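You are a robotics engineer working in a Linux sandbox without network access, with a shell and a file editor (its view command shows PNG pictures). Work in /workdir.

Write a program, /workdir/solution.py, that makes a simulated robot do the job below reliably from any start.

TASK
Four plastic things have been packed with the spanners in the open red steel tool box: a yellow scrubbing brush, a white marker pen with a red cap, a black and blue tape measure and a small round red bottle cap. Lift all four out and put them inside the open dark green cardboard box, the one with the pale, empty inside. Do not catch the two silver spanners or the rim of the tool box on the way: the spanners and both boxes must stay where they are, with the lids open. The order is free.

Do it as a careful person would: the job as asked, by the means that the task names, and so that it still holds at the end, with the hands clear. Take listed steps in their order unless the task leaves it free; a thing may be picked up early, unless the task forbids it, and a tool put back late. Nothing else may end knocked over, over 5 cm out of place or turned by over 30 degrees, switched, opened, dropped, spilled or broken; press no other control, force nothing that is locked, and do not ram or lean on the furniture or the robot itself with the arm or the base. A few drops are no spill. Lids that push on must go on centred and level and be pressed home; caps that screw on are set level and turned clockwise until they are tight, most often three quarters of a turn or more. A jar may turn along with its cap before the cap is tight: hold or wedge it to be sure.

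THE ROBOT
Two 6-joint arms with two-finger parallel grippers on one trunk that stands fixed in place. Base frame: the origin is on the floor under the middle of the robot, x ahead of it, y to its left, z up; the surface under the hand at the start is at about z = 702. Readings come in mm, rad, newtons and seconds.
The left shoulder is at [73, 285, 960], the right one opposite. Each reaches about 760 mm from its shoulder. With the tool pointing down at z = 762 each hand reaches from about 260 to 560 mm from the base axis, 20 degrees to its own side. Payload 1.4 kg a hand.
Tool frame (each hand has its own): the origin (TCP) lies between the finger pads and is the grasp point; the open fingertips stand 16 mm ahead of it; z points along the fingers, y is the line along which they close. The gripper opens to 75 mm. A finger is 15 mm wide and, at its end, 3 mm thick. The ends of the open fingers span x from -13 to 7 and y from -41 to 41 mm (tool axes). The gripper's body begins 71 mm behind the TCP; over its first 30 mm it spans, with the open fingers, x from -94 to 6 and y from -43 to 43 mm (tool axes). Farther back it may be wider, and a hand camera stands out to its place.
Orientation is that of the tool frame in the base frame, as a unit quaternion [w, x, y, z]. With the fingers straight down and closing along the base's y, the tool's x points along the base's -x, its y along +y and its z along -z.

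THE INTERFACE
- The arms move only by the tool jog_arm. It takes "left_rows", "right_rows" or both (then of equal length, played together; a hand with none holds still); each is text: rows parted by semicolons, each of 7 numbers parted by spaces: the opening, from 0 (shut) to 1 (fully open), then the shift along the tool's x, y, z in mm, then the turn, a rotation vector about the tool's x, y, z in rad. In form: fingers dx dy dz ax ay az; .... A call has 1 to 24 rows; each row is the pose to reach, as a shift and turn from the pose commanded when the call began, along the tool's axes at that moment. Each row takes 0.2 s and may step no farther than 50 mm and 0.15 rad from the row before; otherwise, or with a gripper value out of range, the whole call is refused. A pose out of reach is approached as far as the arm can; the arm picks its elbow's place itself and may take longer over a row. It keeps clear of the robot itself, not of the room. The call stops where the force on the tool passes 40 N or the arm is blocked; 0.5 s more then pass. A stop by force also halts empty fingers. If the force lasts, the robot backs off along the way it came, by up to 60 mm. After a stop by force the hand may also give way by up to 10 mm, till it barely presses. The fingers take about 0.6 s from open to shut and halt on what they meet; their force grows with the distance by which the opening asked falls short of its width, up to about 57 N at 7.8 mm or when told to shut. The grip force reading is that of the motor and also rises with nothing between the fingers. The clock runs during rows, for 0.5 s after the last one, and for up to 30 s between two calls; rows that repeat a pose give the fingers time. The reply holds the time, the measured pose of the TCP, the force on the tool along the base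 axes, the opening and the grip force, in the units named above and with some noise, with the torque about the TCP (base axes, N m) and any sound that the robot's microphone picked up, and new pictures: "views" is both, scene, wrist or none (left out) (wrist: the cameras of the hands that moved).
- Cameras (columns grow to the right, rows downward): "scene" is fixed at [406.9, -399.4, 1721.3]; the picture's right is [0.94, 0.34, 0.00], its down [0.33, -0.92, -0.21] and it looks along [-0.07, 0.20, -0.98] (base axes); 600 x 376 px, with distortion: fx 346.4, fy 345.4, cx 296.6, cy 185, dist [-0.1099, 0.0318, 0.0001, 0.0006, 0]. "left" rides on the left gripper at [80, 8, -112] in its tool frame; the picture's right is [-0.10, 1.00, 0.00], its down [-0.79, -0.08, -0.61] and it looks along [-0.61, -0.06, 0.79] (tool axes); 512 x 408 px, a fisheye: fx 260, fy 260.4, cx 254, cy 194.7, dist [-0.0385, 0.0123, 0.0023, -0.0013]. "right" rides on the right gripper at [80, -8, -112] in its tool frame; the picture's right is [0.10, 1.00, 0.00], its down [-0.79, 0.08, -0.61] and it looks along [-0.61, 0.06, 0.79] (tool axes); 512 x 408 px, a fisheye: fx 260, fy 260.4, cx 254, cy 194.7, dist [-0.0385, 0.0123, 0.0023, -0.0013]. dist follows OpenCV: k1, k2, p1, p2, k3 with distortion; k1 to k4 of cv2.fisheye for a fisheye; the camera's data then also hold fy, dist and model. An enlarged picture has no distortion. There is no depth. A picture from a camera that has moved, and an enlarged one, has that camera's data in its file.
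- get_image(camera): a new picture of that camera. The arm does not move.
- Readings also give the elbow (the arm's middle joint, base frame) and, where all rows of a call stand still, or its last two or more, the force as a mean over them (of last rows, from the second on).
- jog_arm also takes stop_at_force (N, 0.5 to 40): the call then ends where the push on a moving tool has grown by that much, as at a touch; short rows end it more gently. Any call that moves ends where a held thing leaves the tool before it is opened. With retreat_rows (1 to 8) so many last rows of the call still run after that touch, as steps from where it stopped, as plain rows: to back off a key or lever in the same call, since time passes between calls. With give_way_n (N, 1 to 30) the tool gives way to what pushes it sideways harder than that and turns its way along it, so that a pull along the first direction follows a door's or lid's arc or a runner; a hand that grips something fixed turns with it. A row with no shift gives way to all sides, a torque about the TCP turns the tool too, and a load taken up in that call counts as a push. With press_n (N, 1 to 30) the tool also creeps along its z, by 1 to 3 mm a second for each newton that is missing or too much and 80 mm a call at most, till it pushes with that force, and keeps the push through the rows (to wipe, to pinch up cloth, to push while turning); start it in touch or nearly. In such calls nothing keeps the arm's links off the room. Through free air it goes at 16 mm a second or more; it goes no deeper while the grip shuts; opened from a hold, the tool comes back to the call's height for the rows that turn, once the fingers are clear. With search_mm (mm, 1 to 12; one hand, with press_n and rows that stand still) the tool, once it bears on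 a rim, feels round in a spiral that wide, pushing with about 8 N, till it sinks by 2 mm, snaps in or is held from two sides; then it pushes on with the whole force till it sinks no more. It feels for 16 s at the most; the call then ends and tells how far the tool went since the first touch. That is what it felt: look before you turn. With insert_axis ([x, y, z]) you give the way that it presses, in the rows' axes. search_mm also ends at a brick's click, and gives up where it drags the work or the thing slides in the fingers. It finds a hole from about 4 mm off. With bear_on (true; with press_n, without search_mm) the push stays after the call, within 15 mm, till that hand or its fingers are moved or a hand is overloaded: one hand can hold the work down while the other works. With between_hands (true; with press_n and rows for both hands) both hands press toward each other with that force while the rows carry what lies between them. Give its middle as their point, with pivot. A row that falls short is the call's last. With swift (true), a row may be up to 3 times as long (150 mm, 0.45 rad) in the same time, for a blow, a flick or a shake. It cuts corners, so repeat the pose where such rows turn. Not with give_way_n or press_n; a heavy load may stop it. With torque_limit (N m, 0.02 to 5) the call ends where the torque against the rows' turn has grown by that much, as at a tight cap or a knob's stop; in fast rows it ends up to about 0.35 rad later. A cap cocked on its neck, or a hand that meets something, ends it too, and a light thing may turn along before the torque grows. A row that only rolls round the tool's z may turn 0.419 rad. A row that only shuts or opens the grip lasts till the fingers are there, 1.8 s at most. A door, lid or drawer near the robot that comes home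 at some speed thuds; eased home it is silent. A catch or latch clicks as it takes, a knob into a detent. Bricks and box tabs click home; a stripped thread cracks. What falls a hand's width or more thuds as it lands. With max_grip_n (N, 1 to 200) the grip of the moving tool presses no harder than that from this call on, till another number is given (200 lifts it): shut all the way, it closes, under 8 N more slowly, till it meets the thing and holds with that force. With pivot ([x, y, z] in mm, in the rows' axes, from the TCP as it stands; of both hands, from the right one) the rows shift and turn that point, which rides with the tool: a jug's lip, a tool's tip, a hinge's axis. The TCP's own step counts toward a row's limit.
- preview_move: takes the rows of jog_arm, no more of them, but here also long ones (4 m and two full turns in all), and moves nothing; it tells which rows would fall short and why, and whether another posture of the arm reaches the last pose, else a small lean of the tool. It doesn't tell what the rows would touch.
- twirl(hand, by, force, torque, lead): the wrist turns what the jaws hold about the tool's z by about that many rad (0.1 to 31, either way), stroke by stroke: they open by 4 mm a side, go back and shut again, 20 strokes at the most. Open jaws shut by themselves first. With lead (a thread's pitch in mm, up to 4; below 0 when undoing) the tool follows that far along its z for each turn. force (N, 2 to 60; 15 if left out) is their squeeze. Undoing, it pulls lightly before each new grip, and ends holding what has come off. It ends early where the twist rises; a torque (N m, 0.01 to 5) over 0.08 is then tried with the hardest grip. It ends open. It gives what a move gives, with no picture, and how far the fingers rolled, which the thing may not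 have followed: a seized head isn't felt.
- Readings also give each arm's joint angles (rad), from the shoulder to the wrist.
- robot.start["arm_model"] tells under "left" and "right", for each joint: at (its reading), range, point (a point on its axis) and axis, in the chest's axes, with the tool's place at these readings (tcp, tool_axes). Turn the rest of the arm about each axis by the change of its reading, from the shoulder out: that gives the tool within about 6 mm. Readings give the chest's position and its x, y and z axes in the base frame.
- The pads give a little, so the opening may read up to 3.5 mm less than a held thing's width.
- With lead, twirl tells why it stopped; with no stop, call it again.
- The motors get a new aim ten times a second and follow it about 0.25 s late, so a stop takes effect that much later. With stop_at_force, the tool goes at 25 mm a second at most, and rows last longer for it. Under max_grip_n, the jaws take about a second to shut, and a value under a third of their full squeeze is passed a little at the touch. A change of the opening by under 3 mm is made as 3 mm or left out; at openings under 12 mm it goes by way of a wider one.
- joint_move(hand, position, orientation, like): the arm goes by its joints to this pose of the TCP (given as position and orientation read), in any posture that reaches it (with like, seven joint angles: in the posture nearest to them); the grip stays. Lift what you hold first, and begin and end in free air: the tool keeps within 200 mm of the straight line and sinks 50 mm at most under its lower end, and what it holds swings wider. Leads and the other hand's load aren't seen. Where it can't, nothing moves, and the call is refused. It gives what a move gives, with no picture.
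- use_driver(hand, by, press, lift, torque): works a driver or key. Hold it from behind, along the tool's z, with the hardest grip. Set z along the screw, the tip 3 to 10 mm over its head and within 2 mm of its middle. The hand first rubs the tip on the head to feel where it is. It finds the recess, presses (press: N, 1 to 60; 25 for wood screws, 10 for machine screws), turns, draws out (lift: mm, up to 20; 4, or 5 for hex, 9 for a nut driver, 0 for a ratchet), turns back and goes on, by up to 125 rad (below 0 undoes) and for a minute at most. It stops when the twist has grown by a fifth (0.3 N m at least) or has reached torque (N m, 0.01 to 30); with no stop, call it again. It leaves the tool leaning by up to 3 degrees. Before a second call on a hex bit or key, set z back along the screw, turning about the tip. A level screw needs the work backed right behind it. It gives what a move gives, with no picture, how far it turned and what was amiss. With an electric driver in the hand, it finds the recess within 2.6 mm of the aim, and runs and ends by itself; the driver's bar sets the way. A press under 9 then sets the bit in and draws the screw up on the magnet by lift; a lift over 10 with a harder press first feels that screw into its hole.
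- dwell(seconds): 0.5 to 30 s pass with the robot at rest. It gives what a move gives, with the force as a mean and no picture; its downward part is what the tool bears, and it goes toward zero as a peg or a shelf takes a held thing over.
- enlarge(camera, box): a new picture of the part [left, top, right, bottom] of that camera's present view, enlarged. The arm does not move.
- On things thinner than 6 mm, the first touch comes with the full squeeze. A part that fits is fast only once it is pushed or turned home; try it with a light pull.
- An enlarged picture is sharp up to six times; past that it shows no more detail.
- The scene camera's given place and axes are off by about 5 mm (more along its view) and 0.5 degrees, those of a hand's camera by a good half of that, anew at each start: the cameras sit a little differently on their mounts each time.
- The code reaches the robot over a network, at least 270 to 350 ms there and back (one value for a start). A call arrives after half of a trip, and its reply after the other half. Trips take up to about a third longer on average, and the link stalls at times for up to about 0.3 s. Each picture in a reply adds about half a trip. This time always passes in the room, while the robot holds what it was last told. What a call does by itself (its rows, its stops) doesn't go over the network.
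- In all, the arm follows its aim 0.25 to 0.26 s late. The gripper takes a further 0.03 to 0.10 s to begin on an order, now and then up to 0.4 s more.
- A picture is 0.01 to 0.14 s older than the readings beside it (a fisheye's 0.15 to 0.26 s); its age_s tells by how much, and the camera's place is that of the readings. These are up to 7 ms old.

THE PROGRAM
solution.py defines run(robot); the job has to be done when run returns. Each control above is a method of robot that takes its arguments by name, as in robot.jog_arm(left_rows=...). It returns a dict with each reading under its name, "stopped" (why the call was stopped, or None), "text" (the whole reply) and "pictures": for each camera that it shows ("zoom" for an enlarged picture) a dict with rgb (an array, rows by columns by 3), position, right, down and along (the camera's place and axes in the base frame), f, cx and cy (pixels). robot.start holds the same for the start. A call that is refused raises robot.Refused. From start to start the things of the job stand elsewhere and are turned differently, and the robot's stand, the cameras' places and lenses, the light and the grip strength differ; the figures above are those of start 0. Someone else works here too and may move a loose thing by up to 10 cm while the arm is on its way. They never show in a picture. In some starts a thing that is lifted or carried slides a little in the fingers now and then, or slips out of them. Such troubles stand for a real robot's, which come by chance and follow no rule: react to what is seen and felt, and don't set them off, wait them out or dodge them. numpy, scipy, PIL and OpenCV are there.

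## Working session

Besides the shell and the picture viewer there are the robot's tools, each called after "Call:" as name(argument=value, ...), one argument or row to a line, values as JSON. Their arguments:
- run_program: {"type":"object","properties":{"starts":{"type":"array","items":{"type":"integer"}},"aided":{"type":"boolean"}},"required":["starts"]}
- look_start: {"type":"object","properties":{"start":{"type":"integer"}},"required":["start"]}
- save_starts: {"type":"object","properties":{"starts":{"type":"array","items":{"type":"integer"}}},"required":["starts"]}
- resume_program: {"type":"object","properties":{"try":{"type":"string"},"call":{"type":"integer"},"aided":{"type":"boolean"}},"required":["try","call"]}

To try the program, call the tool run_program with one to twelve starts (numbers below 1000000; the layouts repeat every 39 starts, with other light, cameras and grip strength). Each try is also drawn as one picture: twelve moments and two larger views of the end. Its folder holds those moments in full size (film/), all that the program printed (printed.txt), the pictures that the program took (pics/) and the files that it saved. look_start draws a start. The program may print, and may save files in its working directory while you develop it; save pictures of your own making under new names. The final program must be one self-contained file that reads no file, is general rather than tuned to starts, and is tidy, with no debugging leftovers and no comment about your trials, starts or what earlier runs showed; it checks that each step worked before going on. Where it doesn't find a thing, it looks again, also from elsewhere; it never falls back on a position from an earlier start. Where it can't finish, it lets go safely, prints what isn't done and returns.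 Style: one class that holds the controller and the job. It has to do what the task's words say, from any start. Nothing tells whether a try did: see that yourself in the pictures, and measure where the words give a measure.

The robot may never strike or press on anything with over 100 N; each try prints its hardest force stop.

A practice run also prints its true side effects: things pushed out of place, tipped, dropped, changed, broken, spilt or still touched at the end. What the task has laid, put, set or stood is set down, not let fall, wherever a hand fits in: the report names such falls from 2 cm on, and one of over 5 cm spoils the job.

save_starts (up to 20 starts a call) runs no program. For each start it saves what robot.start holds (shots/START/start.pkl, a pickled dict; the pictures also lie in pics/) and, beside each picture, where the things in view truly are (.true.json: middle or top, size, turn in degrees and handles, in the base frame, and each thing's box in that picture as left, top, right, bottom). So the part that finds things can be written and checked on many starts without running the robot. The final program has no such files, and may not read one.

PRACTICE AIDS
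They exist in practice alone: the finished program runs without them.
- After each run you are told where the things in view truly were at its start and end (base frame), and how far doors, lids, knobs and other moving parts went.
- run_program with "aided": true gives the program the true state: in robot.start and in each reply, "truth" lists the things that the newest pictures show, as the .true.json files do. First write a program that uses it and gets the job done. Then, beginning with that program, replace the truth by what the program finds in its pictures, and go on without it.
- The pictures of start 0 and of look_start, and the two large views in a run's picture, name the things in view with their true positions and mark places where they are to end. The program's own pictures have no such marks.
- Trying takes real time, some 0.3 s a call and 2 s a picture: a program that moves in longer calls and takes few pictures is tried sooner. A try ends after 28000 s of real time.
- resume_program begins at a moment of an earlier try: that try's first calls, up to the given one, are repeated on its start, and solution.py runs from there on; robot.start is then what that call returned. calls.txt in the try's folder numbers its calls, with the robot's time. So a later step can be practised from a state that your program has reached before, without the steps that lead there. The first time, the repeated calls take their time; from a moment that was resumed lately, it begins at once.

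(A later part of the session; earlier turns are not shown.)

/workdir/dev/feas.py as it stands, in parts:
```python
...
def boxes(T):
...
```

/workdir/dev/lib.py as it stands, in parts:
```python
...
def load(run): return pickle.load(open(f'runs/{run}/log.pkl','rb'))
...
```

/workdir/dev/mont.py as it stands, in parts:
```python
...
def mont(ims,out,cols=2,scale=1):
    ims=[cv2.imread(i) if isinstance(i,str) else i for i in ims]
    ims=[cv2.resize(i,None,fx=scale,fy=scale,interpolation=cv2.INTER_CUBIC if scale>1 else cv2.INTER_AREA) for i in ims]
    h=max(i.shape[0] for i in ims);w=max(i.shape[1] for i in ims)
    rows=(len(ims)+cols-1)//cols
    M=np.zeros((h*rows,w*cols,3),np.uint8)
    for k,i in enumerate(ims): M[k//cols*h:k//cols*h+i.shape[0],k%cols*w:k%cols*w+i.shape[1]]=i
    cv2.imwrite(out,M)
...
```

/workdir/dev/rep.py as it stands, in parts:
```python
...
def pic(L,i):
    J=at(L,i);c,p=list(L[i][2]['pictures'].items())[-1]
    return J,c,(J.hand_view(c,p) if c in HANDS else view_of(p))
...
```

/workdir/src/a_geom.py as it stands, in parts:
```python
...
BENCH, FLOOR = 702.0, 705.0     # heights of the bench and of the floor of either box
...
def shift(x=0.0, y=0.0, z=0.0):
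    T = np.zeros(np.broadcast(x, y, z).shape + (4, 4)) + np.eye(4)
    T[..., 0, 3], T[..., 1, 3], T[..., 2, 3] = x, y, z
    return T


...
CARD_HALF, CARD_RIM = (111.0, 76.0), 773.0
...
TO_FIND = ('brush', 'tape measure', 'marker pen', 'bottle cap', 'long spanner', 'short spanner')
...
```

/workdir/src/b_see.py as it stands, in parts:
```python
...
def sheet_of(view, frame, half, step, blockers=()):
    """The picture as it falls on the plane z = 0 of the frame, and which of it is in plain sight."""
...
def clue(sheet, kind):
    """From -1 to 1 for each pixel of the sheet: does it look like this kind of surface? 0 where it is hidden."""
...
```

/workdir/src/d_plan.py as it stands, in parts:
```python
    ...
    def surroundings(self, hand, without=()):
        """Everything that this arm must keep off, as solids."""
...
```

```bash
cd /workdir; cat src/f_act.py; cat dev/wrap.py dev/build.py dev/sum.py dev/rep.py dev/lib.py dev/ed.py dev/calls.py
```

```text
    # ------------------------------------------------------------------------------------- taking and putting

    def holds(self, hand):
        held = self.arms[hand].held
        return held is not None and 0.55 * held.hold.width < self.opening(hand) < held.hold.width + 7

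    def reach_for(self, name, hand, tool, path):
        """Bring the hand to the tool pose, which is meant for the thing where it is believed to be now."""
        chart = self.charts[self.place_of(self.things[name])]
        relative, sights = inverse(self.things[name]) @ tool, []

        def look(picture):
            sights.append(self.register(hand, picture, chart))
            if sights[-1]:
                self.watch_things(hand, picture, name)
            elif not any(sights) and len(sights) > 1:
                raise RuntimeError(f'the {hand} hand does not see where it is')
            now = self.things[name]
            if name in ROUND and now[2, 2] > 0.9:
                now = shift(*(now - tool @ inverse(relative))[:3, 3]) @ tool @ inverse(relative)
            q, room = joints_for(hand, now @ relative), self.room_now(hand, name)
            if room(q).min() < 2:
                raise RuntimeError(f'there is no room at the {name}')
            return q, room

        path, room = self.approach(hand, path, self.room_now(hand, name), look)
        self.follow(hand, path, room, speed=12)
        self.settle(hand, path[-1], 2.2)
        miss = (inverse(tool_pose(hand, path[-1])) @ self.tool(hand))[:3, 3]
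        if np.linalg.norm(miss) > 9:
            raise RuntimeError(f'the {hand} hand does not get to the {name}')
        return miss

    def take(self, grasp, path):
        hand, name = grasp.hand, grasp.name
        miss = self.reach_for(name, hand, grasp.tool, path)
        self.set_grip(hand, 0, max_grip_n=SHAPES[name].force)
        grasp.origin, grasp.carried = self.things.pop(name), shift(-miss[0], 0, -miss[2]) @ grasp.carried
        self.arms[hand].held = grasp
        DEBUG('grip', name, self.opening(hand), miss, self.picture(hand) and '')
        if not self.holds(hand):
            self.let_go(hand, grasp.origin)
            raise RuntimeError(f'the {hand} hand did not get hold of the {name}')

    def check_hold(self, hand):
        if not self.holds(hand):
            raise RuntimeError(f'the {self.arms[hand].held.name} has slipped out of the hand')

    def put(self, hand, thing, path):
        """Carry what the hand holds along the path and set it down at the pose thing."""
        held, place, planned = self.arms[hand].held, self.place_of(thing), tool_pose(hand, path[-1])
        level = level_of(held.name, thing)

        def look(picture):
            self.check_hold(hand)
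            if place != 'card':
                self.register(hand, picture, self.charts[place])
            elif not self.watch_box(hand, picture):
                raise RuntimeError('the green box is not where it was')
            self.watch_load(hand, picture)
            ways = self.placings([held], thing[None], np.zeros(1), self.surroundings(hand), (0, -7, 7, -15, 15, -25, 25))
            tool = ways[0].tool if ways else set_down(held.name, planned @ held.carried, level) @ inverse(held.carried)
            return joints_for(hand, tool), self.room_now(hand)

        path, room = self.approach(hand, path, self.room_now(hand), look)
        path, goal = resample(path, 2), tool_pose(hand, path[-1])
        above = max((tool_pose(hand, path)[:, 2, 3] > goal[2, 3] + SLIDE + 4).sum(), 2)
        self.follow(hand, path[:above], room, speed=12)
        self.settle(hand, path[above - 1], 3.5)
        self.check_hold(hand)
        self.follow(hand, [*path[above - 1:], joints_for(hand, shift(z=-4) @ goal)], speed=7)
        short = (self.tool(hand) - goal)[:3, 3]
        DEBUG('put', held.name, short, self.reading[hand + '_wrist_force'], self.opening(hand))
        self.check_hold(hand)
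        self.let_go(hand, shift(*short[:2]) @ thing)

    def let_go(self, hand, thing):
        """Open the fingers, with the thing at that pose, and take the hand away."""
        arm = self.arms[hand]
        held, arm.held = arm.held, None
        self.things[held.name] = thing
        self.set_grip(hand, max(held.hold.width, self.opening(hand)) + 12)
        self.park(hand, 'packed' if self.place_of(thing) == 'card' else held.name)

    def move(self, options, later=()):
        """Take a thing and set it down elsewhere. Both paths are planned first, so as not to linger with it."""
        for _ in range(4):
            way = self.leave_room(options, later) if later else options[0]
            grasp, hand = way.grasp, way.grasp.hand
            DEBUG('move', grasp.name, hand, grasp.cost, way.cost, 'width', grasp.hold.width, 'to', way.thing[:3, 3])
            self.make_ready(hand, grasp.opening)
            path = self.route(hand, self.joints(hand), grasp.q, self.room_now(hand, grasp.name))
            carry = None if path is None else self.route(hand, grasp.q, way.q, self.room_with(grasp), loaded=True)
            if carry is not None:
                self.take(grasp, path)
                fade = np.clip(1 - np.arange(len(carry)) / 8, 0, 1)[:, None]
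                return self.put(hand, way.thing, carry + fade * (self.joints(hand) - carry[0]))
            options = [other for other in options if other.grasp is not grasp] or options[1:] or options
        raise RuntimeError(f'there is no clear path for the {grasp.name}')

    def drag(self, way):
        """Press the shut fingertips on the thing's top and slide it to where it is easier to take."""
        hand, name, before = way.hand, way.name, self.things[way.name]
        DEBUG('drag', name, hand, way.cost, way.after, (way.thing - before)[:2, 3], np.arccos(-way.tools[[0, -1], 2, 2]) / DEG)
        self.make_ready(hand, 0)
        above = shift(z=HOVER) @ way.tools
        self.reach_for(name, hand, above[0], self.path_to(hand, joints_for(hand, above[0]), self.room_now(hand, name)))
        offset = shift(*np.outer((self.things[name] - before)[:3, 3], np.linspace(1, 0, len(above))))
        stroke = [self.tool(hand), *(offset @ shift(z=-HOVER) @ way.tools), shift(z=HOVER) @ above[-1]]
        self.follow(hand, joints_for(hand, np.array(stroke)), speed=6)
        self.things[name] = way.thing
        self.park(hand, name)
        del self.things[name]       # the next survey finds where it has really got to

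    def make_ready(self, hand, opening):
        self.get_bearings(hand)
        self.park(other_than(hand))
        self.set_grip(hand, opening, max_grip_n=200 if opening else 10)

    def free_hands(self):
        """After a mishap: set down again, where it was taken, what a hand still holds."""
        for hand, arm in self.arms.items():
            if self.holds(hand):
                goal = joints_for(hand, arm.held.origin @ inverse(arm.held.carried))
                self.put(hand, arm.held.origin, self.path_to(hand, goal, self.room_now(hand), loaded=True))
            arm.held = None

    # ----------------------------------------------------------------------------------------------- the job

    def left_over(self):
        return [name for name in TO_MOVE if name not in self.things or self.place_of(self.things[name]) != 'card']

    def work_on(self, name, later):
        """One step toward getting this thing into the green box; False if there is none."""
        T = self.things[name]
        options = self.options(name, T, 'card')
        if not options and self.choice_of_grasps(name, T):
            for other in set(TO_MOVE) - set(self.left_over()):      # something in the box may be in the way
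                ways = self.options(name, T, 'card', (other,)) and self.options(other, self.things[other], 'card')
                if ways and self.tries[name] < 4:
                    self.move(ways, [name] + later)
                    return True
        cost = min([way.grasp.cost for way in options], default=40)
        way = self.best_shift(name, cost) if cost > AWKWARD and (self.tries[name] < 4 or not options) else None
        if way:
            self.drag(way) if hasattr(way, 'tools') else self.move([way])
        else:
            options = options or self.options(name, T, 'card', rise=19) or self.options(name, T, 'card', rise=23)
            if options:
                self.move(options, later)
        return bool(way or options)

    def advance(self):
        """Work on the first thing that allows it; one that has given trouble goes to the back."""
        todo = sorted(self.left_over(), key=lambda name: self.tries[name] // 4)
        for name in todo:
            self.tries[name] += 1
            if name in self.things and self.work_on(name, [other for other in todo if other != name]):
                return

    def take_stock(self):
        self.free_hands()
        self.survey()

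    def succeeds(self, step):
        try:
            step()
        except (RuntimeError, ValueError, cv2.error, self.robot.Refused) as trouble:
            print('Trouble:', trouble)
            DEBUG(traceback.format_exc(-3) if not isinstance(trouble, RuntimeError) else '')
            return False
        return True

    def run(self):
        self.succeeds(self.set_out)
        mishaps = 0
        while mishaps < 4:
            mishaps = 0 if self.succeeds(self.take_stock) else mishaps + 1
            if not mishaps:
                if all(self.tries[name] >= 8 for name in self.left_over()):
                    break
                self.succeeds(self.advance)
        for hand in HANDS:
            self.succeeds(lambda: self.withdraw(hand))
        left = self.left_over()
        print('Not in the green box: ' + ', '.join(left) if left else 'All four things are in the green box.')

    def withdraw(self, hand):
        """Lower what the hand may still hold as far as there is room, let go of it, and park."""
        held = self.arms[hand].held
        if self.holds(hand):
            path = joints_for(hand, shift(z=-np.arange(0.0, 400, 2)) @ self.tool(hand))
            gap = self.room_now(hand)(path).min(1)
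            free = np.cumprod((gap > min(gap[0] - 1, 6)) & (self.slack(hand, path) > 0)).sum()
            self.follow(hand, path[:max(free, 2)], speed=10)
            self.let_go(hand, self.tool(hand) @ held.carried)
        self.park(hand)


def run(robot):
    Job(robot).run()

import pickle, time, traceback, copy
np.set_printoptions(precision=1, suppress=True, linewidth=170)
_G = Record(job=None, rec=None)
def DEBUG(*a):
    with open('debug.txt', 'a') as f:
        print(f'[{len(_G.rec.log) - 1} {_G.job.reading["time_s"]:.0f}s]', *[round(float(x), 2) if isinstance(x, (float, np.floating)) else x for x in a], file=f)
class Rec:
    def __init__(s, r): s.r = r; s.start = r.start; s.Refused = r.Refused; s.log = [('start', {}, r.start, None)]
    def __getattr__(s, n):
        def f(**k):
            J = _G.job
            state = copy.deepcopy({key: getattr(J, key) for key in ('boxes', 'things', 'bottles', 'arms')})
            rep = getattr(s.r, n)(**k); s.log.append((n, k, rep, state)); return rep
        return f
def run(robot):
    R = _G.rec = Rec(robot); J = _G.job = Job(R); t0 = time.time(); c0 = time.process_time()
    def say(*a): DEBUG('PRINT', *a); __import__('builtins').print(*a)
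    globals()['print'] = lambda *a, **k: __import__('builtins').print(*a, **k) if k else say(*a)
    try:
        J.run()
    except Exception:
        say(traceback.format_exc()[-700:])
    finally:
        DEBUG('end real', round(time.time() - t0), 'cpu', round(time.process_time() - c0))
        pickle.dump(R.log, open('log.pkl', 'wb'))
"""python dev/build.py dev|final"""
import sys,glob,re
src=''.join(open(f).read() for f in sorted(glob.glob('/workdir/src/*.py')))
if sys.argv[1]=='final':
    src=re.sub(r'^ *DEBUG\(.*\n','',src,flags=re.M)
else:
    src+=open('/workdir/dev/wrap.py').read()
open('/workdir/solution.py','w').write(src);compile(src,'s','exec');print(len(src.splitlines()),'lines')
import sys,re,glob
for d in sys.argv[1:]:
  for f in sorted(glob.glob(f'/workdir/runs/{d}*/debug.txt')):
    print('==',f.split('/')[-2])
    for l in open(f):
        l=l.rstrip()
        if re.search(r'\] (move|drag|grip|put|PRINT|end|register failed|fingers)',l) or not l.startswith('[') or (' map ' in l and ' 2 [' in l): print(re.sub(r' +',' ',l)[:130])
from lib import *
import lib; lib.job(); from lib import *
import copy
def at(L,i):
    """Job as it stood just before call i+1 (after all that was computed from call i), with the readings of call i"""
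    J=Job(Record(start=L[0][2]));vars(J).update(copy.deepcopy(L[min(i+1,len(L)-1)][3]))
    J.reading=[r for n,k,r,t in L[:i+1] if 'right_position' in r][-1]
    for h in HANDS:
        if L[i][3] and L[i][3]['arms'][h].held and not J.arms[h].held: J.arms[h].held=L[i][3]['arms'][h].held
    return J
def pic(L,i):
    J=at(L,i);c,p=list(L[i][2]['pictures'].items())[-1]
    return J,c,(J.hand_view(c,p) if c in HANDS else view_of(p))
def overlay(L,i,sc=1):
    J,c,v=pic(L,i);cl=[apply(T,corners_of(k)) for k,T in J.things.items()]+[apply(T,BOXES[k].edges[0,::2]) for k,T in J.boxes.items()]
    if c in HANDS and J.arms[c].held: cl.append(apply(J.tool(c)@J.arms[c].held.carried,corners_of(J.arms[c].held.name)))
    return show(v,cl,sc,0.7,i)
if __name__=='__main__':
    L=load(sys.argv[1]);mont([overlay(L,int(i),0.85 if L[int(i)][0]=='enlarge' else 1) for i in sys.argv[2:]],'v/a.png',3)
import sys,time,pickle,glob,os; sys.path.insert(0,'dev'); sys.path.insert(0,'.')
from tab import truth,starts
from mont import mont
for f in ['a_geom','b_see']:
    if os.path.exists(f'src/{f}.py'): exec(compile(open(f'src/{f}.py').read(),f'src/{f}.py','exec'))
np.set_printoptions(precision=1,suppress=True,linewidth=170)
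NM={'tape measure':'tape measure','marker pen':'marker pen','bottle cap':'lid','brush':'scrubbing brush','long spanner':'spannerL','short spanner':'spannerS'}
P=lambda t:planar(t['centre'][0],t['centre'][1],t['yaw']*DEG)
def start(s): return pickle.load(open(f'shots/{s}/start.pkl','rb'))
def load(run): return pickle.load(open(f'runs/{run}/log.pkl','rb'))
def xyy(T): return np.r_[T[:2,3],yaw_of(T)]
def diff(A,B): return np.r_[A[:2,3]-B[:2,3],((yaw_of(A)-yaw_of(B))/DEG+180)%360-180]
def show(view,clouds,sc=1.5,gam=0.75,label=''):
    im=cv2.resize(view.rgb[:,:,::-1],None,fx=sc,fy=sc,interpolation=cv2.INTER_CUBIC); im=(255*(np.clip(im,0,255)/255.)**gam).astype(np.uint8)
    for c in clouds:
        for u in (pixels(view,c)+0.5)*sc-0.5: cv2.circle(im,np.int32(np.clip(u,-999,9999)*16),12,(255,255,0),-1,cv2.LINE_AA,4)
    cv2.putText(im,str(label),(3,14),0,0.5,(0,255,255),1)
    return im
S6=[0,1,2,8,18,22,26,28,29,33,34,37]
def pics(run):
    d={}
    for n,k,r,t in load(run):
        if r.get('pictures') and n!='start':
            for c,p in r['pictures'].items(): d[t if t!='park' else 'park'+c]=(p,r)
    return d
DEBUG=lambda *a:None
def job():
    src=''.join(open(f).read() for f in sorted(glob.glob('src/[c-z]_*.py')))
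    exec(compile(src,'job','exec'),globals())
def sub(p,*pairs):
    p='/workdir/src/'+p;s=open(p).read()
    for a,b in zip(pairs[::2],pairs[1::2]):
        assert s.count(a)==1,(s.count(a),a)
        s=s.replace(a,b)
    open(p,'w').write(s)
def between(p,a,b,new):
    p='/workdir/src/'+p;s=open(p).read();i=s.index(a);j=s.index(b,i) if b else len(s)
    open(p,'w').write(s[:i]+new+s[j:])
from rep import *
L=load(sys.argv[1]);np.set_printoptions(precision=2)
for i in range(int(sys.argv[2]),int(sys.argv[3])+1):
    n,k,r,st=L[i]
    if n!='jog_arm': print(i,n);continue
    h=[x for x in HANDS if x+'_rows' in k][0];rows=np.array([[float(v) for v in x.split()] for x in k[h+'_rows'].split(';')]);J=at(L,i)
    A=tool_pose(h,st['arms'][h].aim)@pose_of(rows[-1,1:]);R=J.read_pose(h)
    print(i,h[0],len(rows),'true',J.tool(h)[:3,3].round(),'aim-read',(A-R)[:3,3].round(1),'q',np.delete(r[h+'_joint angles'],2),'F',np.round(r[h+'_wrist_force']),r[h+'_opening'],r['stopped'] or '',r['text'][:200].split('\n')[0] if len(sys.argv)>4 else '')
    if len(sys.argv)>4: print(joints_for(h,np.array([tool_pose(h,st['arms'][h].aim)@pose_of(x[1:]) for x in rows]))[::2])
```

```bash
cd /workdir; cat runs/009_start41/debug.txt | cut -c1-170 | grep -v ' register ' | head -230; ls runs/009_start41
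```

```text
[4 11s] map card 1 [ 387.4 -333. ] 1.26 0.94
[5 11s] map steel 1 [507.3  13.3] 0.0 0.98
[5 11s] found brush steel [620.   -1.9 705. ] -90.7 1.0
[5 11s] found tape measure steel [389.4  33.3 705. ] -93.53 1.0
[5 11s] found marker pen steel [499.9  -5.4 714.2] -90.71 1.0
[5 11s] found bottle cap steel [389.1 -55.7 716. ] 6.84 1.0
[5 11s] found long spanner steel [563.4  32.5 705. ] -91.78 1.0
[5 11s] found short spanner steel [449.    4.5 705. ] -90.74 1.0
[5 11s] pack [('bott', np.float64(21.7)), ('brus', np.float64(8.7)), ('mark', np.float64(6.3)), ('tape', np.float64(12.2))] 53.25
[5 11s] move marker pen right 4.91 6.33 width 16.5 to [ 371.  -346.7  714.2]
[6 11s] fingers [-2.2 -3.1  2.7] 0.9
[10 41s] recheck brush 0.5 0.92 0.92 [ 2.9 -2.3]
[10 41s] recheck tape measure 0.74 0.3 0.39 [-6.3  6.2]
[10 41s] recheck marker pen 0.82 0.69 0.71 [ 0.2 -0.8]
[14 48s] grip marker pen 15.8 [ 0.   0.5 -0.1] 
[16 56s] box [-3.4 -7.  -5.1] 0.91
[16 56s] load [ -7.9  -4.8 -18.7   1.8] 0.33 0.42
[17 59s] box [0.8 0.1 0.8] 0.88
[17 59s] load [0. 0. 0. 0.] 0.46 0.46
[20 64s] put marker pen [16.6  0.1  7.6] [-1.5, 0.2, 15.3] 16.0
[24 72s] map card 0 [ 387.5 -333.1] 1.24 0.95
[25 72s] map steel 0 [507.2  13.5] -0.03 0.98
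[25 72s] recheck brush 1.0 0.92 0.92 [-0.3  0.8]
[25 72s] recheck tape measure 1.0 0.72 0.73 [0.2 0.4]
[25 72s] recheck bottle cap 1.01 0.75 0.77 [-0.5 -0.4]
[25 72s] recheck long spanner 1.0 0.55 0.56 [-0.  -0.2]
[25 72s] recheck short spanner 0.99 0.59 0.59 [0. 0.]
[25 72s] recheck marker pen 1.0 0.65 0.78 [-5.6 -0.8]
[25 72s] pack [('brus', np.float64(11.1)), ('bott', np.float64(24.5)), ('tape', np.float64(11.9))] 49.58
[25 72s] move tape measure right 8.51 11.89 width 68 to [ 372.2 -380.6  705. ]
[27 85s] recheck tape measure 1.0 0.79 0.81 [-0.8  0.2]
[27 85s] recheck bottle cap 1.0 0.77 0.79 [-0.4  0.2]
[28 88s] recheck tape measure 1.0 0.73 0.76 [-1.5  0.3]
[28 88s] recheck bottle cap 1.0 0.77 0.8 [-0.8  0.6]
[32 93s] grip tape measure 72.2 [0.8 0.4 1.3] 
[33 99s] box [-5.8 -7.2  0.5] 0.93
[33 99s] load [ 0.3  0.1 -0.   0. ] 0.89 0.9
[34 102s] box [ -2.3  13.4 -23.6] 0.99
[34 102s] PRINT Trouble: the green box is not where it was
[34 102s] 
[35 109s] load [-0.1 -0.1 -0.   0.1] 0.79 0.81
[36 111s] load [ 0.1  0.8 -1.2 -0.1] 0.76 0.78
[38 115s] put tape measure [-0.7 -0.2 -1.3] [-0.6, -1.9, 2.3] 72.2
[43 127s] map card 0 [ 387.5 -333.1] 1.27 0.95
[44 127s] map steel 0 [507.2  13.4] -0.01 0.98
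[44 127s] recheck brush 1.0 0.92 0.92 [-0.3  0.7]
[44 127s] recheck bottle cap 1.01 0.74 0.77 [ 0.4 -0.3]
[44 127s] recheck long spanner 1.0 0.55 0.56 [-0.1 -0.1]
[44 127s] recheck short spanner 0.99 0.59 0.59 [0. 0.]
[44 127s] recheck marker pen 1.0 0.77 0.78 [ 0.5 -0.5]
[44 127s] recheck tape measure 1.0 0.72 0.75 [0.4 2.3]
[44 127s] pack [('brus', np.float64(11.3)), ('bott', np.float64(29.1)), ('tape', np.float64(11.9))] 54.75
[44 127s] move tape measure right 8.51 11.89 width 68 to [ 372.3 -380.7  705. ]
[46 140s] recheck bottle cap 1.0 0.77 0.79 [-0.1  0.8]
[46 140s] recheck tape measure 1.0 0.73 0.76 [-0.8  1.6]
[47 143s] recheck bottle cap 1.0 0.73 0.76 [-0.3  0.7]
[47 143s] recheck tape measure 1.0 0.72 0.76 [-1.   1.7]
[51 148s] grip tape measure 72.5 [1.  0.4 1.7] 
[52 154s] box [-4.5 -5.5 -2.3] 0.91
[52 154s] load [2.8 2.  0.8 0. ] 0.83 0.9
[53 157s] box [ 0.7 -1.5  0. ] 0.93
[53 157s] load [19.7 -4.5 22.3 -1.5] 0.66 1.18
[56 168s] put tape measure [14.3 -0.3 12.5] [0.1, 0.0, 12.3] 68.8
[61 177s] map card 0 [ 387.5 -333.2] 1.24 0.95
[62 177s] map steel 0 [507.5  13.4] -0.01 0.98
[62 177s] recheck brush 1.0 0.92 0.92 [-0.2  0.7]
[62 177s] recheck bottle cap 1.01 0.74 0.76 [-0.6 -0.3]
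[62 177s] recheck long spanner 1.0 0.55 0.56 [-0.1 -1.7]
[62 177s] recheck short spanner 0.99 0.54 0.54 [0. 0.]
[62 177s] recheck marker pen 1.0 -0.3 -0.02 [ 12.1 -13.9]
[62 177s] recheck tape measure 1.0 0.23 0.43 [-8.2  4.1]
[62 177s] found marker pen card [ 381.3 -318.1  714.2] -176.4 1.0
[62 177s] pack [('bott', np.float64(24.9))] 24.94
[62 177s] move bottle cap right 5.94 24.94 width 40 to [ 337.7 -285.1  716. ]
[64 190s] recheck bottle cap 1.0 0.78 0.81 [-0.1 -0.3]
[65 193s] recheck bottle cap 1.0 0.75 0.77 [-0.7  0.1]
[68 198s] grip bottle cap 40.8 [-0.2 -0.3 -1.2] 
[70 205s] box [-1.1 -2.  -1.8] 0.88
[70 205s] load [ -4.5   9.7 -16.3   0.3] 0.61 0.66
[71 208s] box [-5.5  1.4  4.5] 0.83
[71 208s] load [ -7.    8.5 -17.7  -0.4] 0.45 0.54
[74 214s] put bottle cap [-0.8  0.  -4.6] [-1.1, -0.1, 0.5] 40.5
[78 221s] map card 0 [ 387.5 -333.1] 1.22 0.95
[79 221s] map steel 0 [507.8  13.3] 0.02 0.98
[79 221s] recheck brush 1.0 0.92 0.92 [-0.3  0.7]
[79 221s] recheck long spanner 1.0 0.52 0.53 [ 0.2 -2.1]
[79 221s] recheck short spanner 0.99 0.53 0.53 [0. 0.]
[79 221s] recheck tape measure 1.0 0.23 0.43 [-8.2  4.4]
[79 221s] recheck marker pen 1.0 0.78 0.79 [0.2 0.1]
[79 221s] recheck bottle cap 1.0 0.4 0.44 [-4.8 -2.4]
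[79 221s] pack [('brus', np.float64(10.0)), ('mark', np.float64(14.6))] 157.16
[79 221s] move marker pen right 9.7 14.59 width 16.5 to [ 387.2 -319.8  714.2]
[81 229s] recheck tape measure 0.84 0.25 0.43 [-19.6   7. ]
[81 229s] recheck marker pen 0.92 0.67 0.73 [-2.   1.1]
[81 229s] recheck bottle cap 0.85 0.17 0.49 [-7.3 -2.4]
[83 234s] PRINT Trouble: the right arm is 38 mm off its path
[83 234s] 
[86 239s] map card 0 [ 387.5 -333.2] 1.24 0.95
[87 239s] map steel 0 [507.3  13.7] 0.2 0.99
[87 239s] recheck brush 1.0 0.92 0.92 [-0.3  0.8]
[87 239s] recheck long spanner 1.0 0.53 0.54 [-0. -2.]
[87 239s] recheck short spanner 0.99 0.53 0.53 [0. 0.]
[87 239s] recheck tape measure 1.0 0.24 0.43 [-8.   3.9]
[87 239s] recheck marker pen 1.0 0.78 0.78 [0. 0.]
[87 239s] recheck bottle cap 1.0 0.41 0.45 [-2.  -2.4]
[87 239s] pack [('brus', np.float64(10.1)), ('mark', np.float64(14.6))] 157.25
[87 239s] move marker pen right 9.74 14.64 width 16.5 to [ 387.2 -319.9  714.2]
[89 247s] recheck tape measure 0.75 0.36 0.46 [-8.9 13.9]
[89 247s] recheck marker pen 0.99 0.61 0.76 [1.1 2.4]
[89 247s] recheck bottle cap 0.99 0.49 0.56 [-4.2  1.7]
[90 250s] recheck tape measure 0.66 0.2 0.31 [-8.4 14.7]
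[90 250s] recheck marker pen 0.95 0.59 0.69 [-2.5 -2.4]
[90 250s] recheck bottle cap 0.95 0.27 0.5 [-5.  -4.5]
[91 252s] PRINT Trouble: the right arm is 35 mm off its path
[91 252s] 
[94 258s] map card 0 [ 387.7 -333.2] 1.27 0.95
[95 258s] map steel 0 [507.6  13.2] 0.07 0.98
[95 258s] recheck brush 1.0 0.92 0.92 [-0.3  0.8]
[95 258s] recheck long spanner 1.0 0.53 0.54 [-0.  -1.2]
[95 258s] recheck short spanner 0.99 0.53 0.53 [0. 0.]
[95 258s] recheck tape measure 1.0 0.26 0.44 [-7.2  8.1]
[95 258s] recheck marker pen 0.98 0.69 0.79 [-1.  -2.6]
[95 258s] recheck bottle cap 1.0 0.41 0.53 [-2.  -5.5]
[95 258s] pack [('brus', np.float64(10.1)), ('mark', np.float64(13.2))] 155.83
[95 258s] move marker pen right 8.29 13.18 width 16.5 to [ 387.4 -319.9  714.2]
[97 266s] recheck tape measure 0.86 0.29 0.62 [-12.6  -8.1]
[97 266s] recheck marker pen 0.99 0.62 0.7 [-3.  -1.8]
[97 266s] recheck bottle cap 0.98 0.28 0.43 [-4.6 -6.6]
[103 276s] grip marker pen 15.8 [-1.2  1.1  0. ] 
[104 278s] box [-0.2 -2.  -2.4] 0.74
[104 278s] load [ -2.3  -1.6 -26.7  -0.4] 0.32 0.38
[105 280s] box [-2.8 -1.6 -1. ] 0.85
[105 280s] load [-4.9  4.4  3.   0. ] 0.33 0.36
[107 283s] put marker pen [-4.1  1.8  2.3] [-6.1, 1.9, 10.2] 15.8
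[111 291s] map card 0 [ 387.1 -334. ] 1.43 0.94
[112 291s] map steel 0 [506.8  13.6] -0.09 0.98
[112 291s] recheck brush 1.0 0.92 0.92 [-0.3  0.8]
[112 291s] recheck long spanner 1.0 0.53 0.54 [ 0.1 -1.2]
[112 291s] recheck short spanner 0.99 0.53 0.53 [0. 0.]
[112 291s] recheck tape measure 1.0 -0.46 0.07 [-16.1 -14.3]
[112 291s] recheck bottle cap 1.0 0.37 0.53 [-3.2 -6.9]
[112 291s] recheck marker pen 0.91 0.8 0.83 [ 0.3 -0.8]
[114 291s] fingers [ 2.1 -0.8 -5.3] 0.86
[123 357s] pack [('brus', np.float64(8.3)), ('tape', np.float64(18.1))] 164.16
[123 357s] move brush right 2.75 8.29 width 26 to [ 407.9 -364.2  705. ]
[125 375s] recheck brush 0.97 0.85 0.87 [-1.9  2.6]
[126 378s] recheck brush 0.89 0.41 0.85 [15.5  3.4]
[126 378s] PRINT Trouble: the brush is not where it was
[126 378s] 
[130 386s] map card 0 [ 387.2 -334.1] 1.46 0.94
[131 386s] map steel 0 [509.2  12.8] 0.04 0.99
[131 386s] recheck brush 1.0 0.32 0.82 [14.8 15.9]
[131 386s] recheck long spanner 1.0 0.54 0.57 [ 0.  -1.5]
[131 386s] recheck short spanner 0.99 0.54 0.54 [0. 0.]
[131 386s] recheck bottle cap 0.94 0.49 0.49 [0.8 1.4]
[131 386s] recheck marker pen 0.91 0.8 0.83 [-0.6 -1.1]
[140 439s] pack [('brus', np.float64(9.9)), ('tape', np.float64(17.6))] 165.29
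[140 439s] move brush right 4.18 9.93 width 26 to [ 408.  -364.3  705. ]
[142 457s] recheck brush 0.71 0.94 0.97 [0.8 5.7]
[143 460s] recheck brush 0.7 0.91 0.93 [2.  5.3]
[146 463s] grip brush 26.0 [0.3 1.4 1.1] 
[147 466s] PRINT Trouble: the right arm was stopped: stopped in row 5 (right hand): the held thing left the tool; the commanded pose is now the measured one
[147 466s] 
[151 474s] map card 0 [ 386.7 -334. ] 1.22 0.94
[152 474s] map steel 0 [509.   12.8] -0.0 0.99
[152 474s] recheck long spanner 1.0 0.57 0.58 [-0. -1.]
[152 474s] recheck short spanner 0.99 0.54 0.54 [0. 0.]
[152 474s] recheck bottle cap 0.94 0.49 0.5 [-0.1  0.4]
[152 474s] recheck marker pen 0.91 0.8 0.83 [-0.7 -0.8]
[152 474s] found brush steel [625.2  16.8 705. ] -96.5 1.0
[154 483s] box [-9.  -0.1 -0.3] 0.89
[161 540s] pack [('brus', np.float64(8.7)), ('tape', np.float64(18.3))] 164.7
[161 540s] move brush right 3.13 8.71 width 26 to [ 407.3 -364.3  705. ]
[163 562s] recheck brush 1.0 0.87 0.89 [-1.2  0.5]
[164 564s] recheck brush 0.91 0.89 0.91 [-1.2 -1.8]
[168 570s] grip brush 26.0 [-1.3 -0.2  0.2] 
[170 577s] box [-2.8 -4.2 -6.3] 0.9
[170 577s] load [-0.3 -0.1 -0.6 -0.7] 0.87 0.88
[171 580s] box [-0.8 -0.5 -0.3] 0.92
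[171 580s] load [-0.3 -0.1  0.  -0.9] 0.89 0.9
[174 586s] PRINT Trouble: the right arm is 35 mm off its path
[174 586s] 
[176 601s] load [ -2.9  -8.3  30.8 -22.5] -0.06 0.5
[177 604s] load [ 0.   0.2  2.1 10.2] 0.66 0.73
[179 608s] put brush [ 0.2 -0.1 -3.4] [-0.2, -0.2, 0.7] 22.0
[184 618s] map card 0 [ 387.5 -333.9] 1.45 0.96
[185 618s] map steel 0 [509.2  12.8] -0.02 0.99
[185 618s] recheck long spanner 1.0 0.33 0.34 [-0.5 -0. ]
[185 618s] recheck short spanner 0.99 0.53 0.53 [0. 0.]
[185 618s] recheck bottle cap 0.94 0.56 0.55 [1.  1.9]
[185 618s] recheck marker pen 0.91 0.43 0.65 [-2.9 11.8]
[185 618s] recheck brush 1.0 0.35 0.72 [-6.2  9.8]
[185 618s] found tape measure card [ 312.9 -372.6  705. ] -88.36 1.0
[185 618s] move brush right 5.2 6.13 width 26 to [642.4   1.9 705. ]
[188 632s] recheck brush 0.83 0.88 0.97 [-3.4  4.2]
[189 635s] recheck brush 0.8 0.81 0.96 [-2.1  3.2]
[194 642s] grip brush 24.2 [1.8 0.8 0.4] 
[195 644s] load [-0.2 -3.5  3.5 -5.1] 0.82 0.91
[196 649s] load [-0.9 -5.   6.6 -2.2] 0.7 0.81
[199 655s] put brush [-0.4  0.3 -2.1] [-1.5, -0.6, 0.8] 22.8
[204 667s] map card 0 [ 387.2 -334.1] 1.31 0.96
[205 667s] map steel 0 [509.2  12.9] -0.05 0.98
[205 667s] recheck long spanner 1.0 0.55 0.57 [ 0.  -2.9]
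[205 667s] recheck short spanner 0.99 0.54 0.54 [0. 0.]
[205 667s] recheck bottle cap 0.76 0.55 0.51 [-0.8  4.1]
[205 667s] recheck marker pen 0.81 0.64 0.76 [-1.3  8.5]
[205 667s] recheck tape measure 0.99 0.61 0.7 [ 2.4 -0.6]
[205 667s] recheck brush 1.01 0.84 0.93 [0.4 2.9]
[205 667s] move brush right 4.33 5.22 width 26 to [624.7  24.1 705. ]
[208 682s] recheck brush 0.98 0.82 0.95 [0.4 5.7]
[209 685s] recheck brush 0.93 0.96 0.96 [1.7 0.6]
[213 690s] grip brush 24.0 [0.9 0.2 0.5] 
[214 692s] load [-0.  -2.6  3.5 -5.4] 0.82 0.92
[215 696s] load [0. 0. 0. 0.] 0.89 0.89
[217 700s] put brush [0.5 1.2 3.4] [-3.7, -2.5, 1.5] 23.2
[222 712s] map card 0 [ 387.2 -334.1] 1.3 0.95
[223 712s] map steel 0 [507.   13.7] -0.12 0.99
[223 712s] recheck long spanner 1.0 0.56 0.57 [-0.  -0.1]
[223 712s] recheck short spanner 0.99 0.53 0.53 [0. 0.]
[223 712s] recheck bottle cap 0.76 0.56 0.52 [-0.1  4.2]
[223 712s] recheck marker pen 0.81 0.64 0.79 [-1.1 10.9]
[223 712s] recheck tape measure 0.99 0.6 0.7 [ 2.1 -0.7]
[223 712s] recheck brush 1.0 0.89 0.93 [ 0.8 -2.7]
[223 712s] PRINT Not in the green box: brush
[223 712s] end real 1022 cpu 201
calls.txt
debug.txt
film
film.png
log.pkl
pics
printed.txt
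solution.py
```

```bash
cd /workdir; python dev/rep.py 009_start41 24 43 61 78 111 184 && cat runs/009_start41/printed.txt | head -20
```

```text
Trouble: the green box is not where it was
Trouble: the right arm is 38 mm off its path
Trouble: the right arm is 35 mm off its path
Trouble: the brush is not where it was
Trouble: the right arm was stopped: stopped in row 5 (right hand): the held thing left the tool; the commanded pose is now the measured one
Trouble: the right arm is 35 mm off its path
Not in the green box: brush
```

View /workdir/v/a.png

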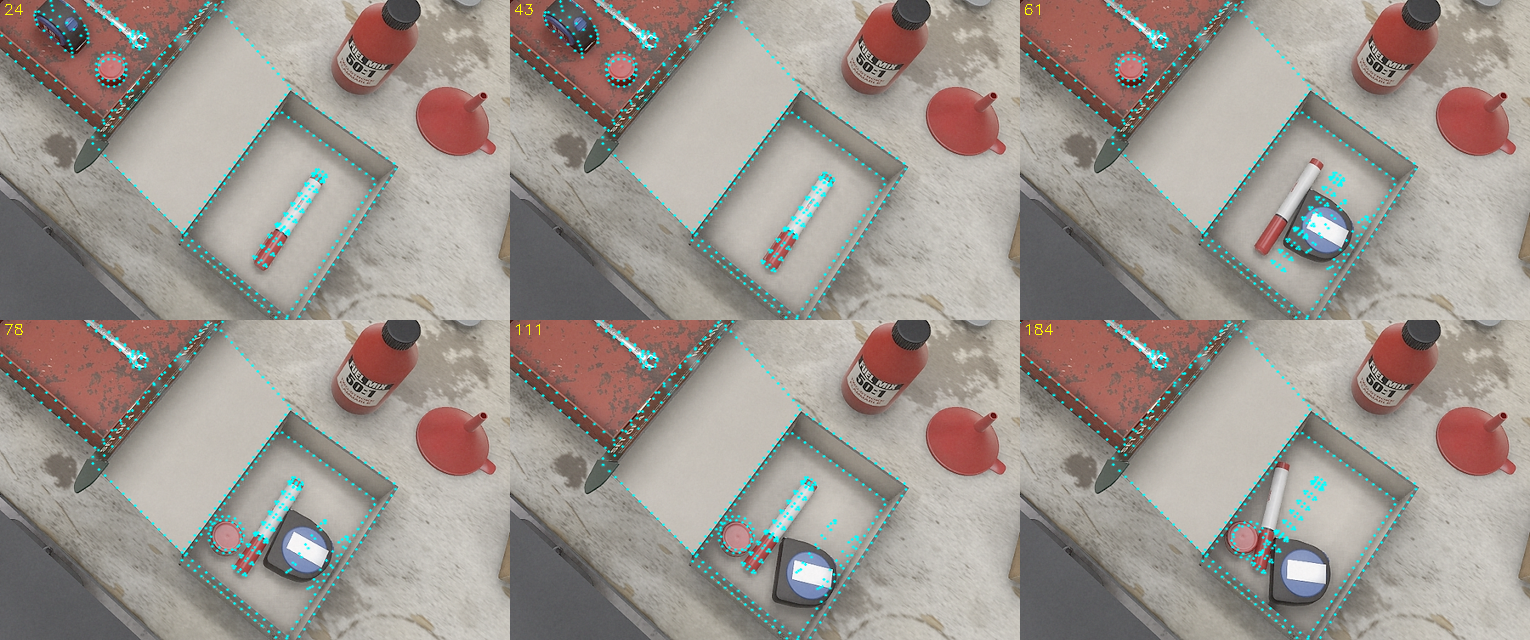

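```bash
cd /workdir; python dev/sum.py 009_start103
```

```text
== 009_start103
[5 9s] move marker pen right 12.42 14.05 width 16.5 to [ 527.7 -323.4 714.2]
[6 9s] fingers [-3.3 -1.3 1.7] 0.94
[10 39s] register failed 2.5 0 0
[11 42s] register failed 2.5 0 0
[11 42s] PRINT Trouble: the right hand does not see where it is
[16 54s] move marker pen right 11.43 16.43 width 16.5 to [ 511.4 -327.4 714.2]
[19 75s] register failed 2.5 0 0
[20 78s] register failed 2.5 0 0
[20 78s] PRINT Trouble: the right hand does not see where it is
[25 91s] move marker pen right 11.4 21.69 width 16.5 to [ 519.4 -359.6 714.2]
[28 112s] register failed 2.5 0 0
[29 115s] register failed 2.5 0 0
[29 115s] PRINT Trouble: the right hand does not see where it is
[34 128s] move marker pen right 11.42 19.22 width 16.5 to [ 551.9 -351.7 714.2]
[38 152s] register failed 2.5 0 0
[42 157s] grip marker pen 15.8 [0.7 0.6 0.4]
[48 174s] put marker pen [-1.5 -1.7 -4.5] [-1.0, 0.7, 2.2] 15.8
[53 182s] move tape measure right 4.52 16.16 width 32 to [ 608.6 -310.5 705. ]
[61 205s] grip tape measure 31.9 [2.2 1.3 2.5]
[62 209s] PRINT Trouble: the right arm was stopped: stopped in row 7 (right hand): the held thing left the tool; the commanded pos
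[67 217s] move tape measure right 6.95 12.09 width 32 to [ 607.1 -303.9 705. ]
[74 240s] grip tape measure 31.8 [-1.5 0.2 1.1]
[79 254s] put tape measure [3.2 0.4 0.3] [-1.9, 0.0, -1.0] 31.8
[85 264s] move bottle cap right 12.05 23.54 width 40 to [ 497.5 -334.1 716. ]
[93 288s] grip bottle cap 40.0 [ 2. -0.7 0.1]
[97 300s] put bottle cap [ 1.1 0.9 -2.3] [0.6, 0.9, 2.0] 40.0
[103 311s] move brush left 10.81 13.55 width 26 to [596.9 60.3 705. ]
[104 311s] fingers [-2.3 -1.5 -1. ] 0.88
[113 341s] grip brush 22.5 [-1.2 7.6 2.6]
[117 353s] put brush [ 3.5 -0.5 1.8] [-2.6, 1.6, 3.0] 22.3
[123 366s] move brush right 4.55 19.67 width 26 to [ 540.1 -274.7 705. ]
[131 396s] grip brush 25.9 [ 0.6 -0.1 0. ]
[136 414s] put brush [ 2. -2.2 -0.2] [-0.4, -1.1, 0.2] 25.2
[142 422s] PRINT All four things are in the green box.
[142 422s] end real 531 cpu 101
```

```bash
cd /workdir; python dev/rep.py 009_start103 5 8 10 11 37 38 109 110 113
```

```text
Traceback (most recent call last):
  File "/workdir/dev/rep.py", line 19, in <module>
    L=load(sys.argv[1]);mont([overlay(L,int(i),0.85 if L[int(i)][0]=='enlarge' else 1) for i in sys.argv[2:]],'v/a.png',3)
                              ~~~~~~~^^^^^^^^^^^^^^^^^^^^^^^^^^^^^^^^^^^^^^^^^^^^^^^^^
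  File "/workdir/dev/rep.py", line 15, in overlay
    J,c,v=pic(L,i);cl=[apply(T,corners_of(k)) for k,T in J.things.items()]+[apply(T,BOXES[k].edges[0,::2]) for k,T in J.boxes.items()]
          ~~~^^^^^
  File "/workdir/dev/rep.py", line 12, in pic
    J=at(L,i);c,p=list(L[i][2]['pictures'].items())[-1]
                  ~~~~~~~~~~~~~~~~~~~~~~~~~~~~~~~~~^^^^
IndexError: list index out of range
```

View /workdir/v/a.png

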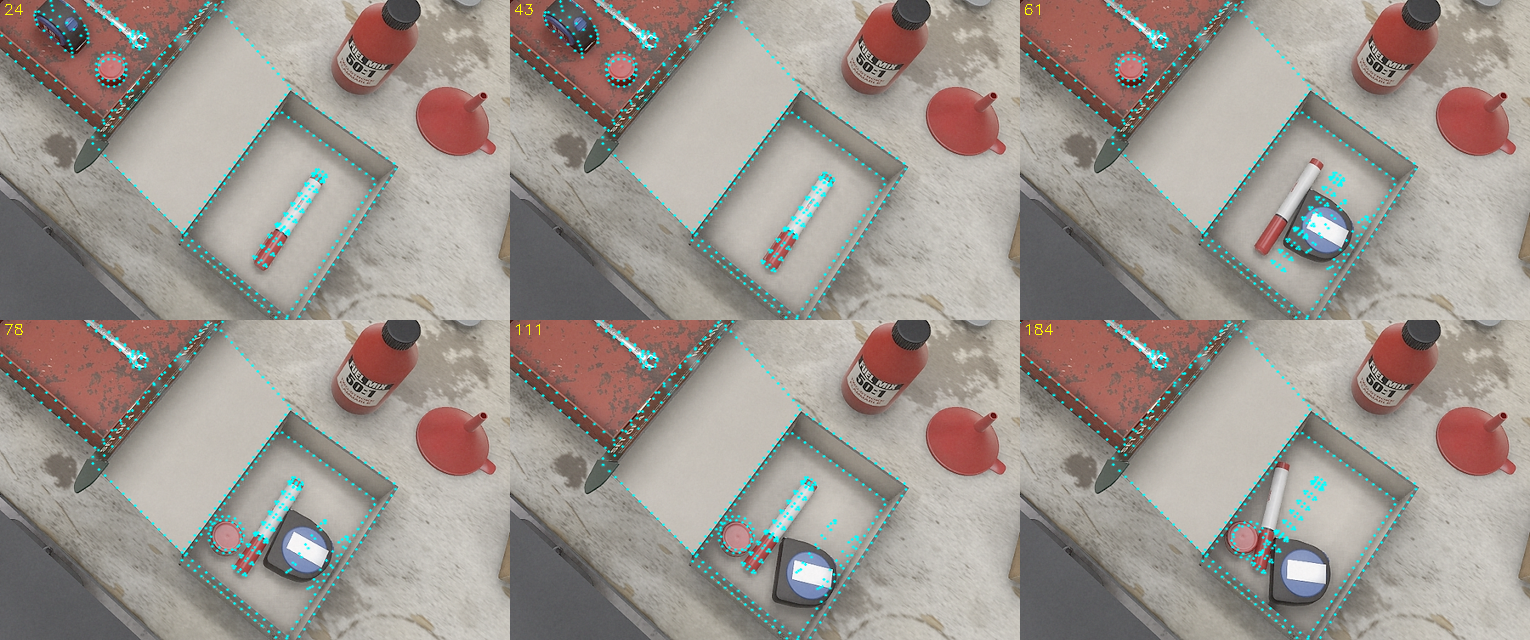

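```bash
cd /workdir; python - <<'E'
import sys; sys.path.insert(0,'dev')
from rep import *
L=load('009_start103'); print([(i,list(r['pictures'])[0][:2]) for i,(n,k,r,t) in enumerate(L) if r.get('pictures') and (i<45 or 100<i<116)])
E
python dev/rep.py 009_start103 5 10 11 37 38 42
```

```text
[(0, 'sc'), (3, 'sc'), (4, 'zo'), (5, 'zo'), (6, 'ri'), (8, 'ri'), (10, 'ri'), (11, 'ri'), (14, 'sc'), (15, 'zo'), (16, 'zo'), (19, 'ri'), (20, 'ri'), (23, 'sc'), (24, 'zo'), (25, 'zo'), (28, 'ri'), (29, 'ri'), (32, 'sc'), (33, 'zo'), (34, 'zo'), (37, 'ri'), (38, 'ri'), (42, 'ri'), (44, 'ri'), (101, 'sc'), (102, 'zo'), (103, 'zo'), (104, 'le'), (106, 'le'), (108, 'le'), (109, 'le'), (113, 'le'), (114, 'le'), (115, 'le')]
```

View /workdir/v/a.png

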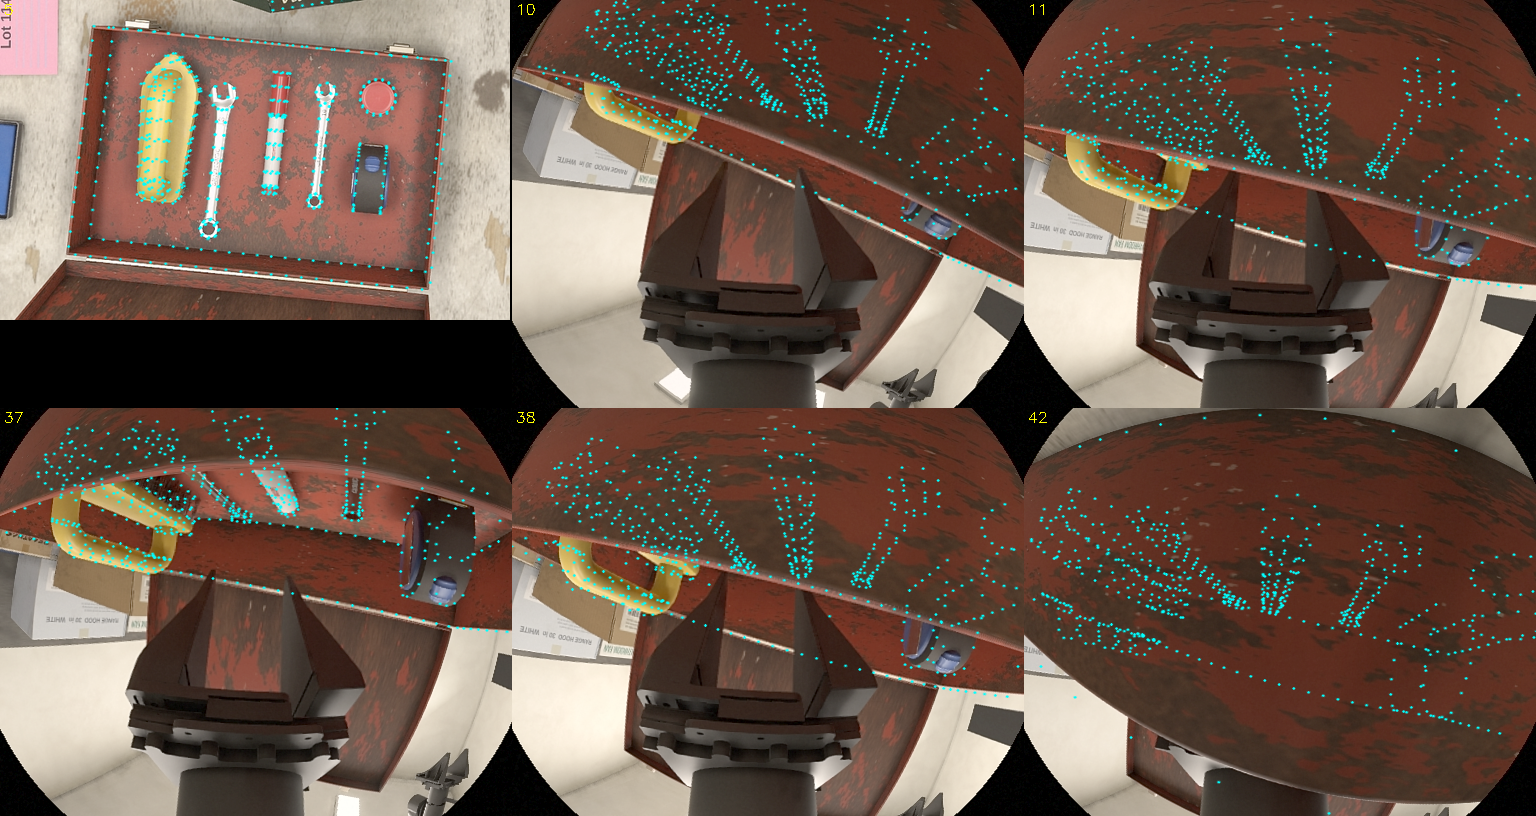

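```bash
cd /workdir; cat > dev/t_lying.py <<'E'
from rep import *
L=load('009_start41');ims=[]
for i in (61,111,184):
    J,c,v=pic(L,i);C=J.boxes['card']
    sh=sheet_of(v,C@shift(z=FLOOR+(30 if i==61 else 15)),CARD_HALF,0.5,J.surroundings(None,TO_FIND)[1:])
    ims.append(np.uint8(sh.rgb[...,::-1]))
    sh=sheet_of(v,C@shift(z=FLOOR+15),CARD_HALF,1,J.surroundings(None,TO_FIND)[1:])
    for k in ('dark','red'): ims.append(cv2.resize(cv2.cvtColor(np.uint8(127+127*clue(sh,k)),cv2.COLOR_GRAY2BGR),None,fx=2,fy=2))
mont(ims,'v/a.png',3)
E
python dev/t_lying.py
```

```text
(no output)
```

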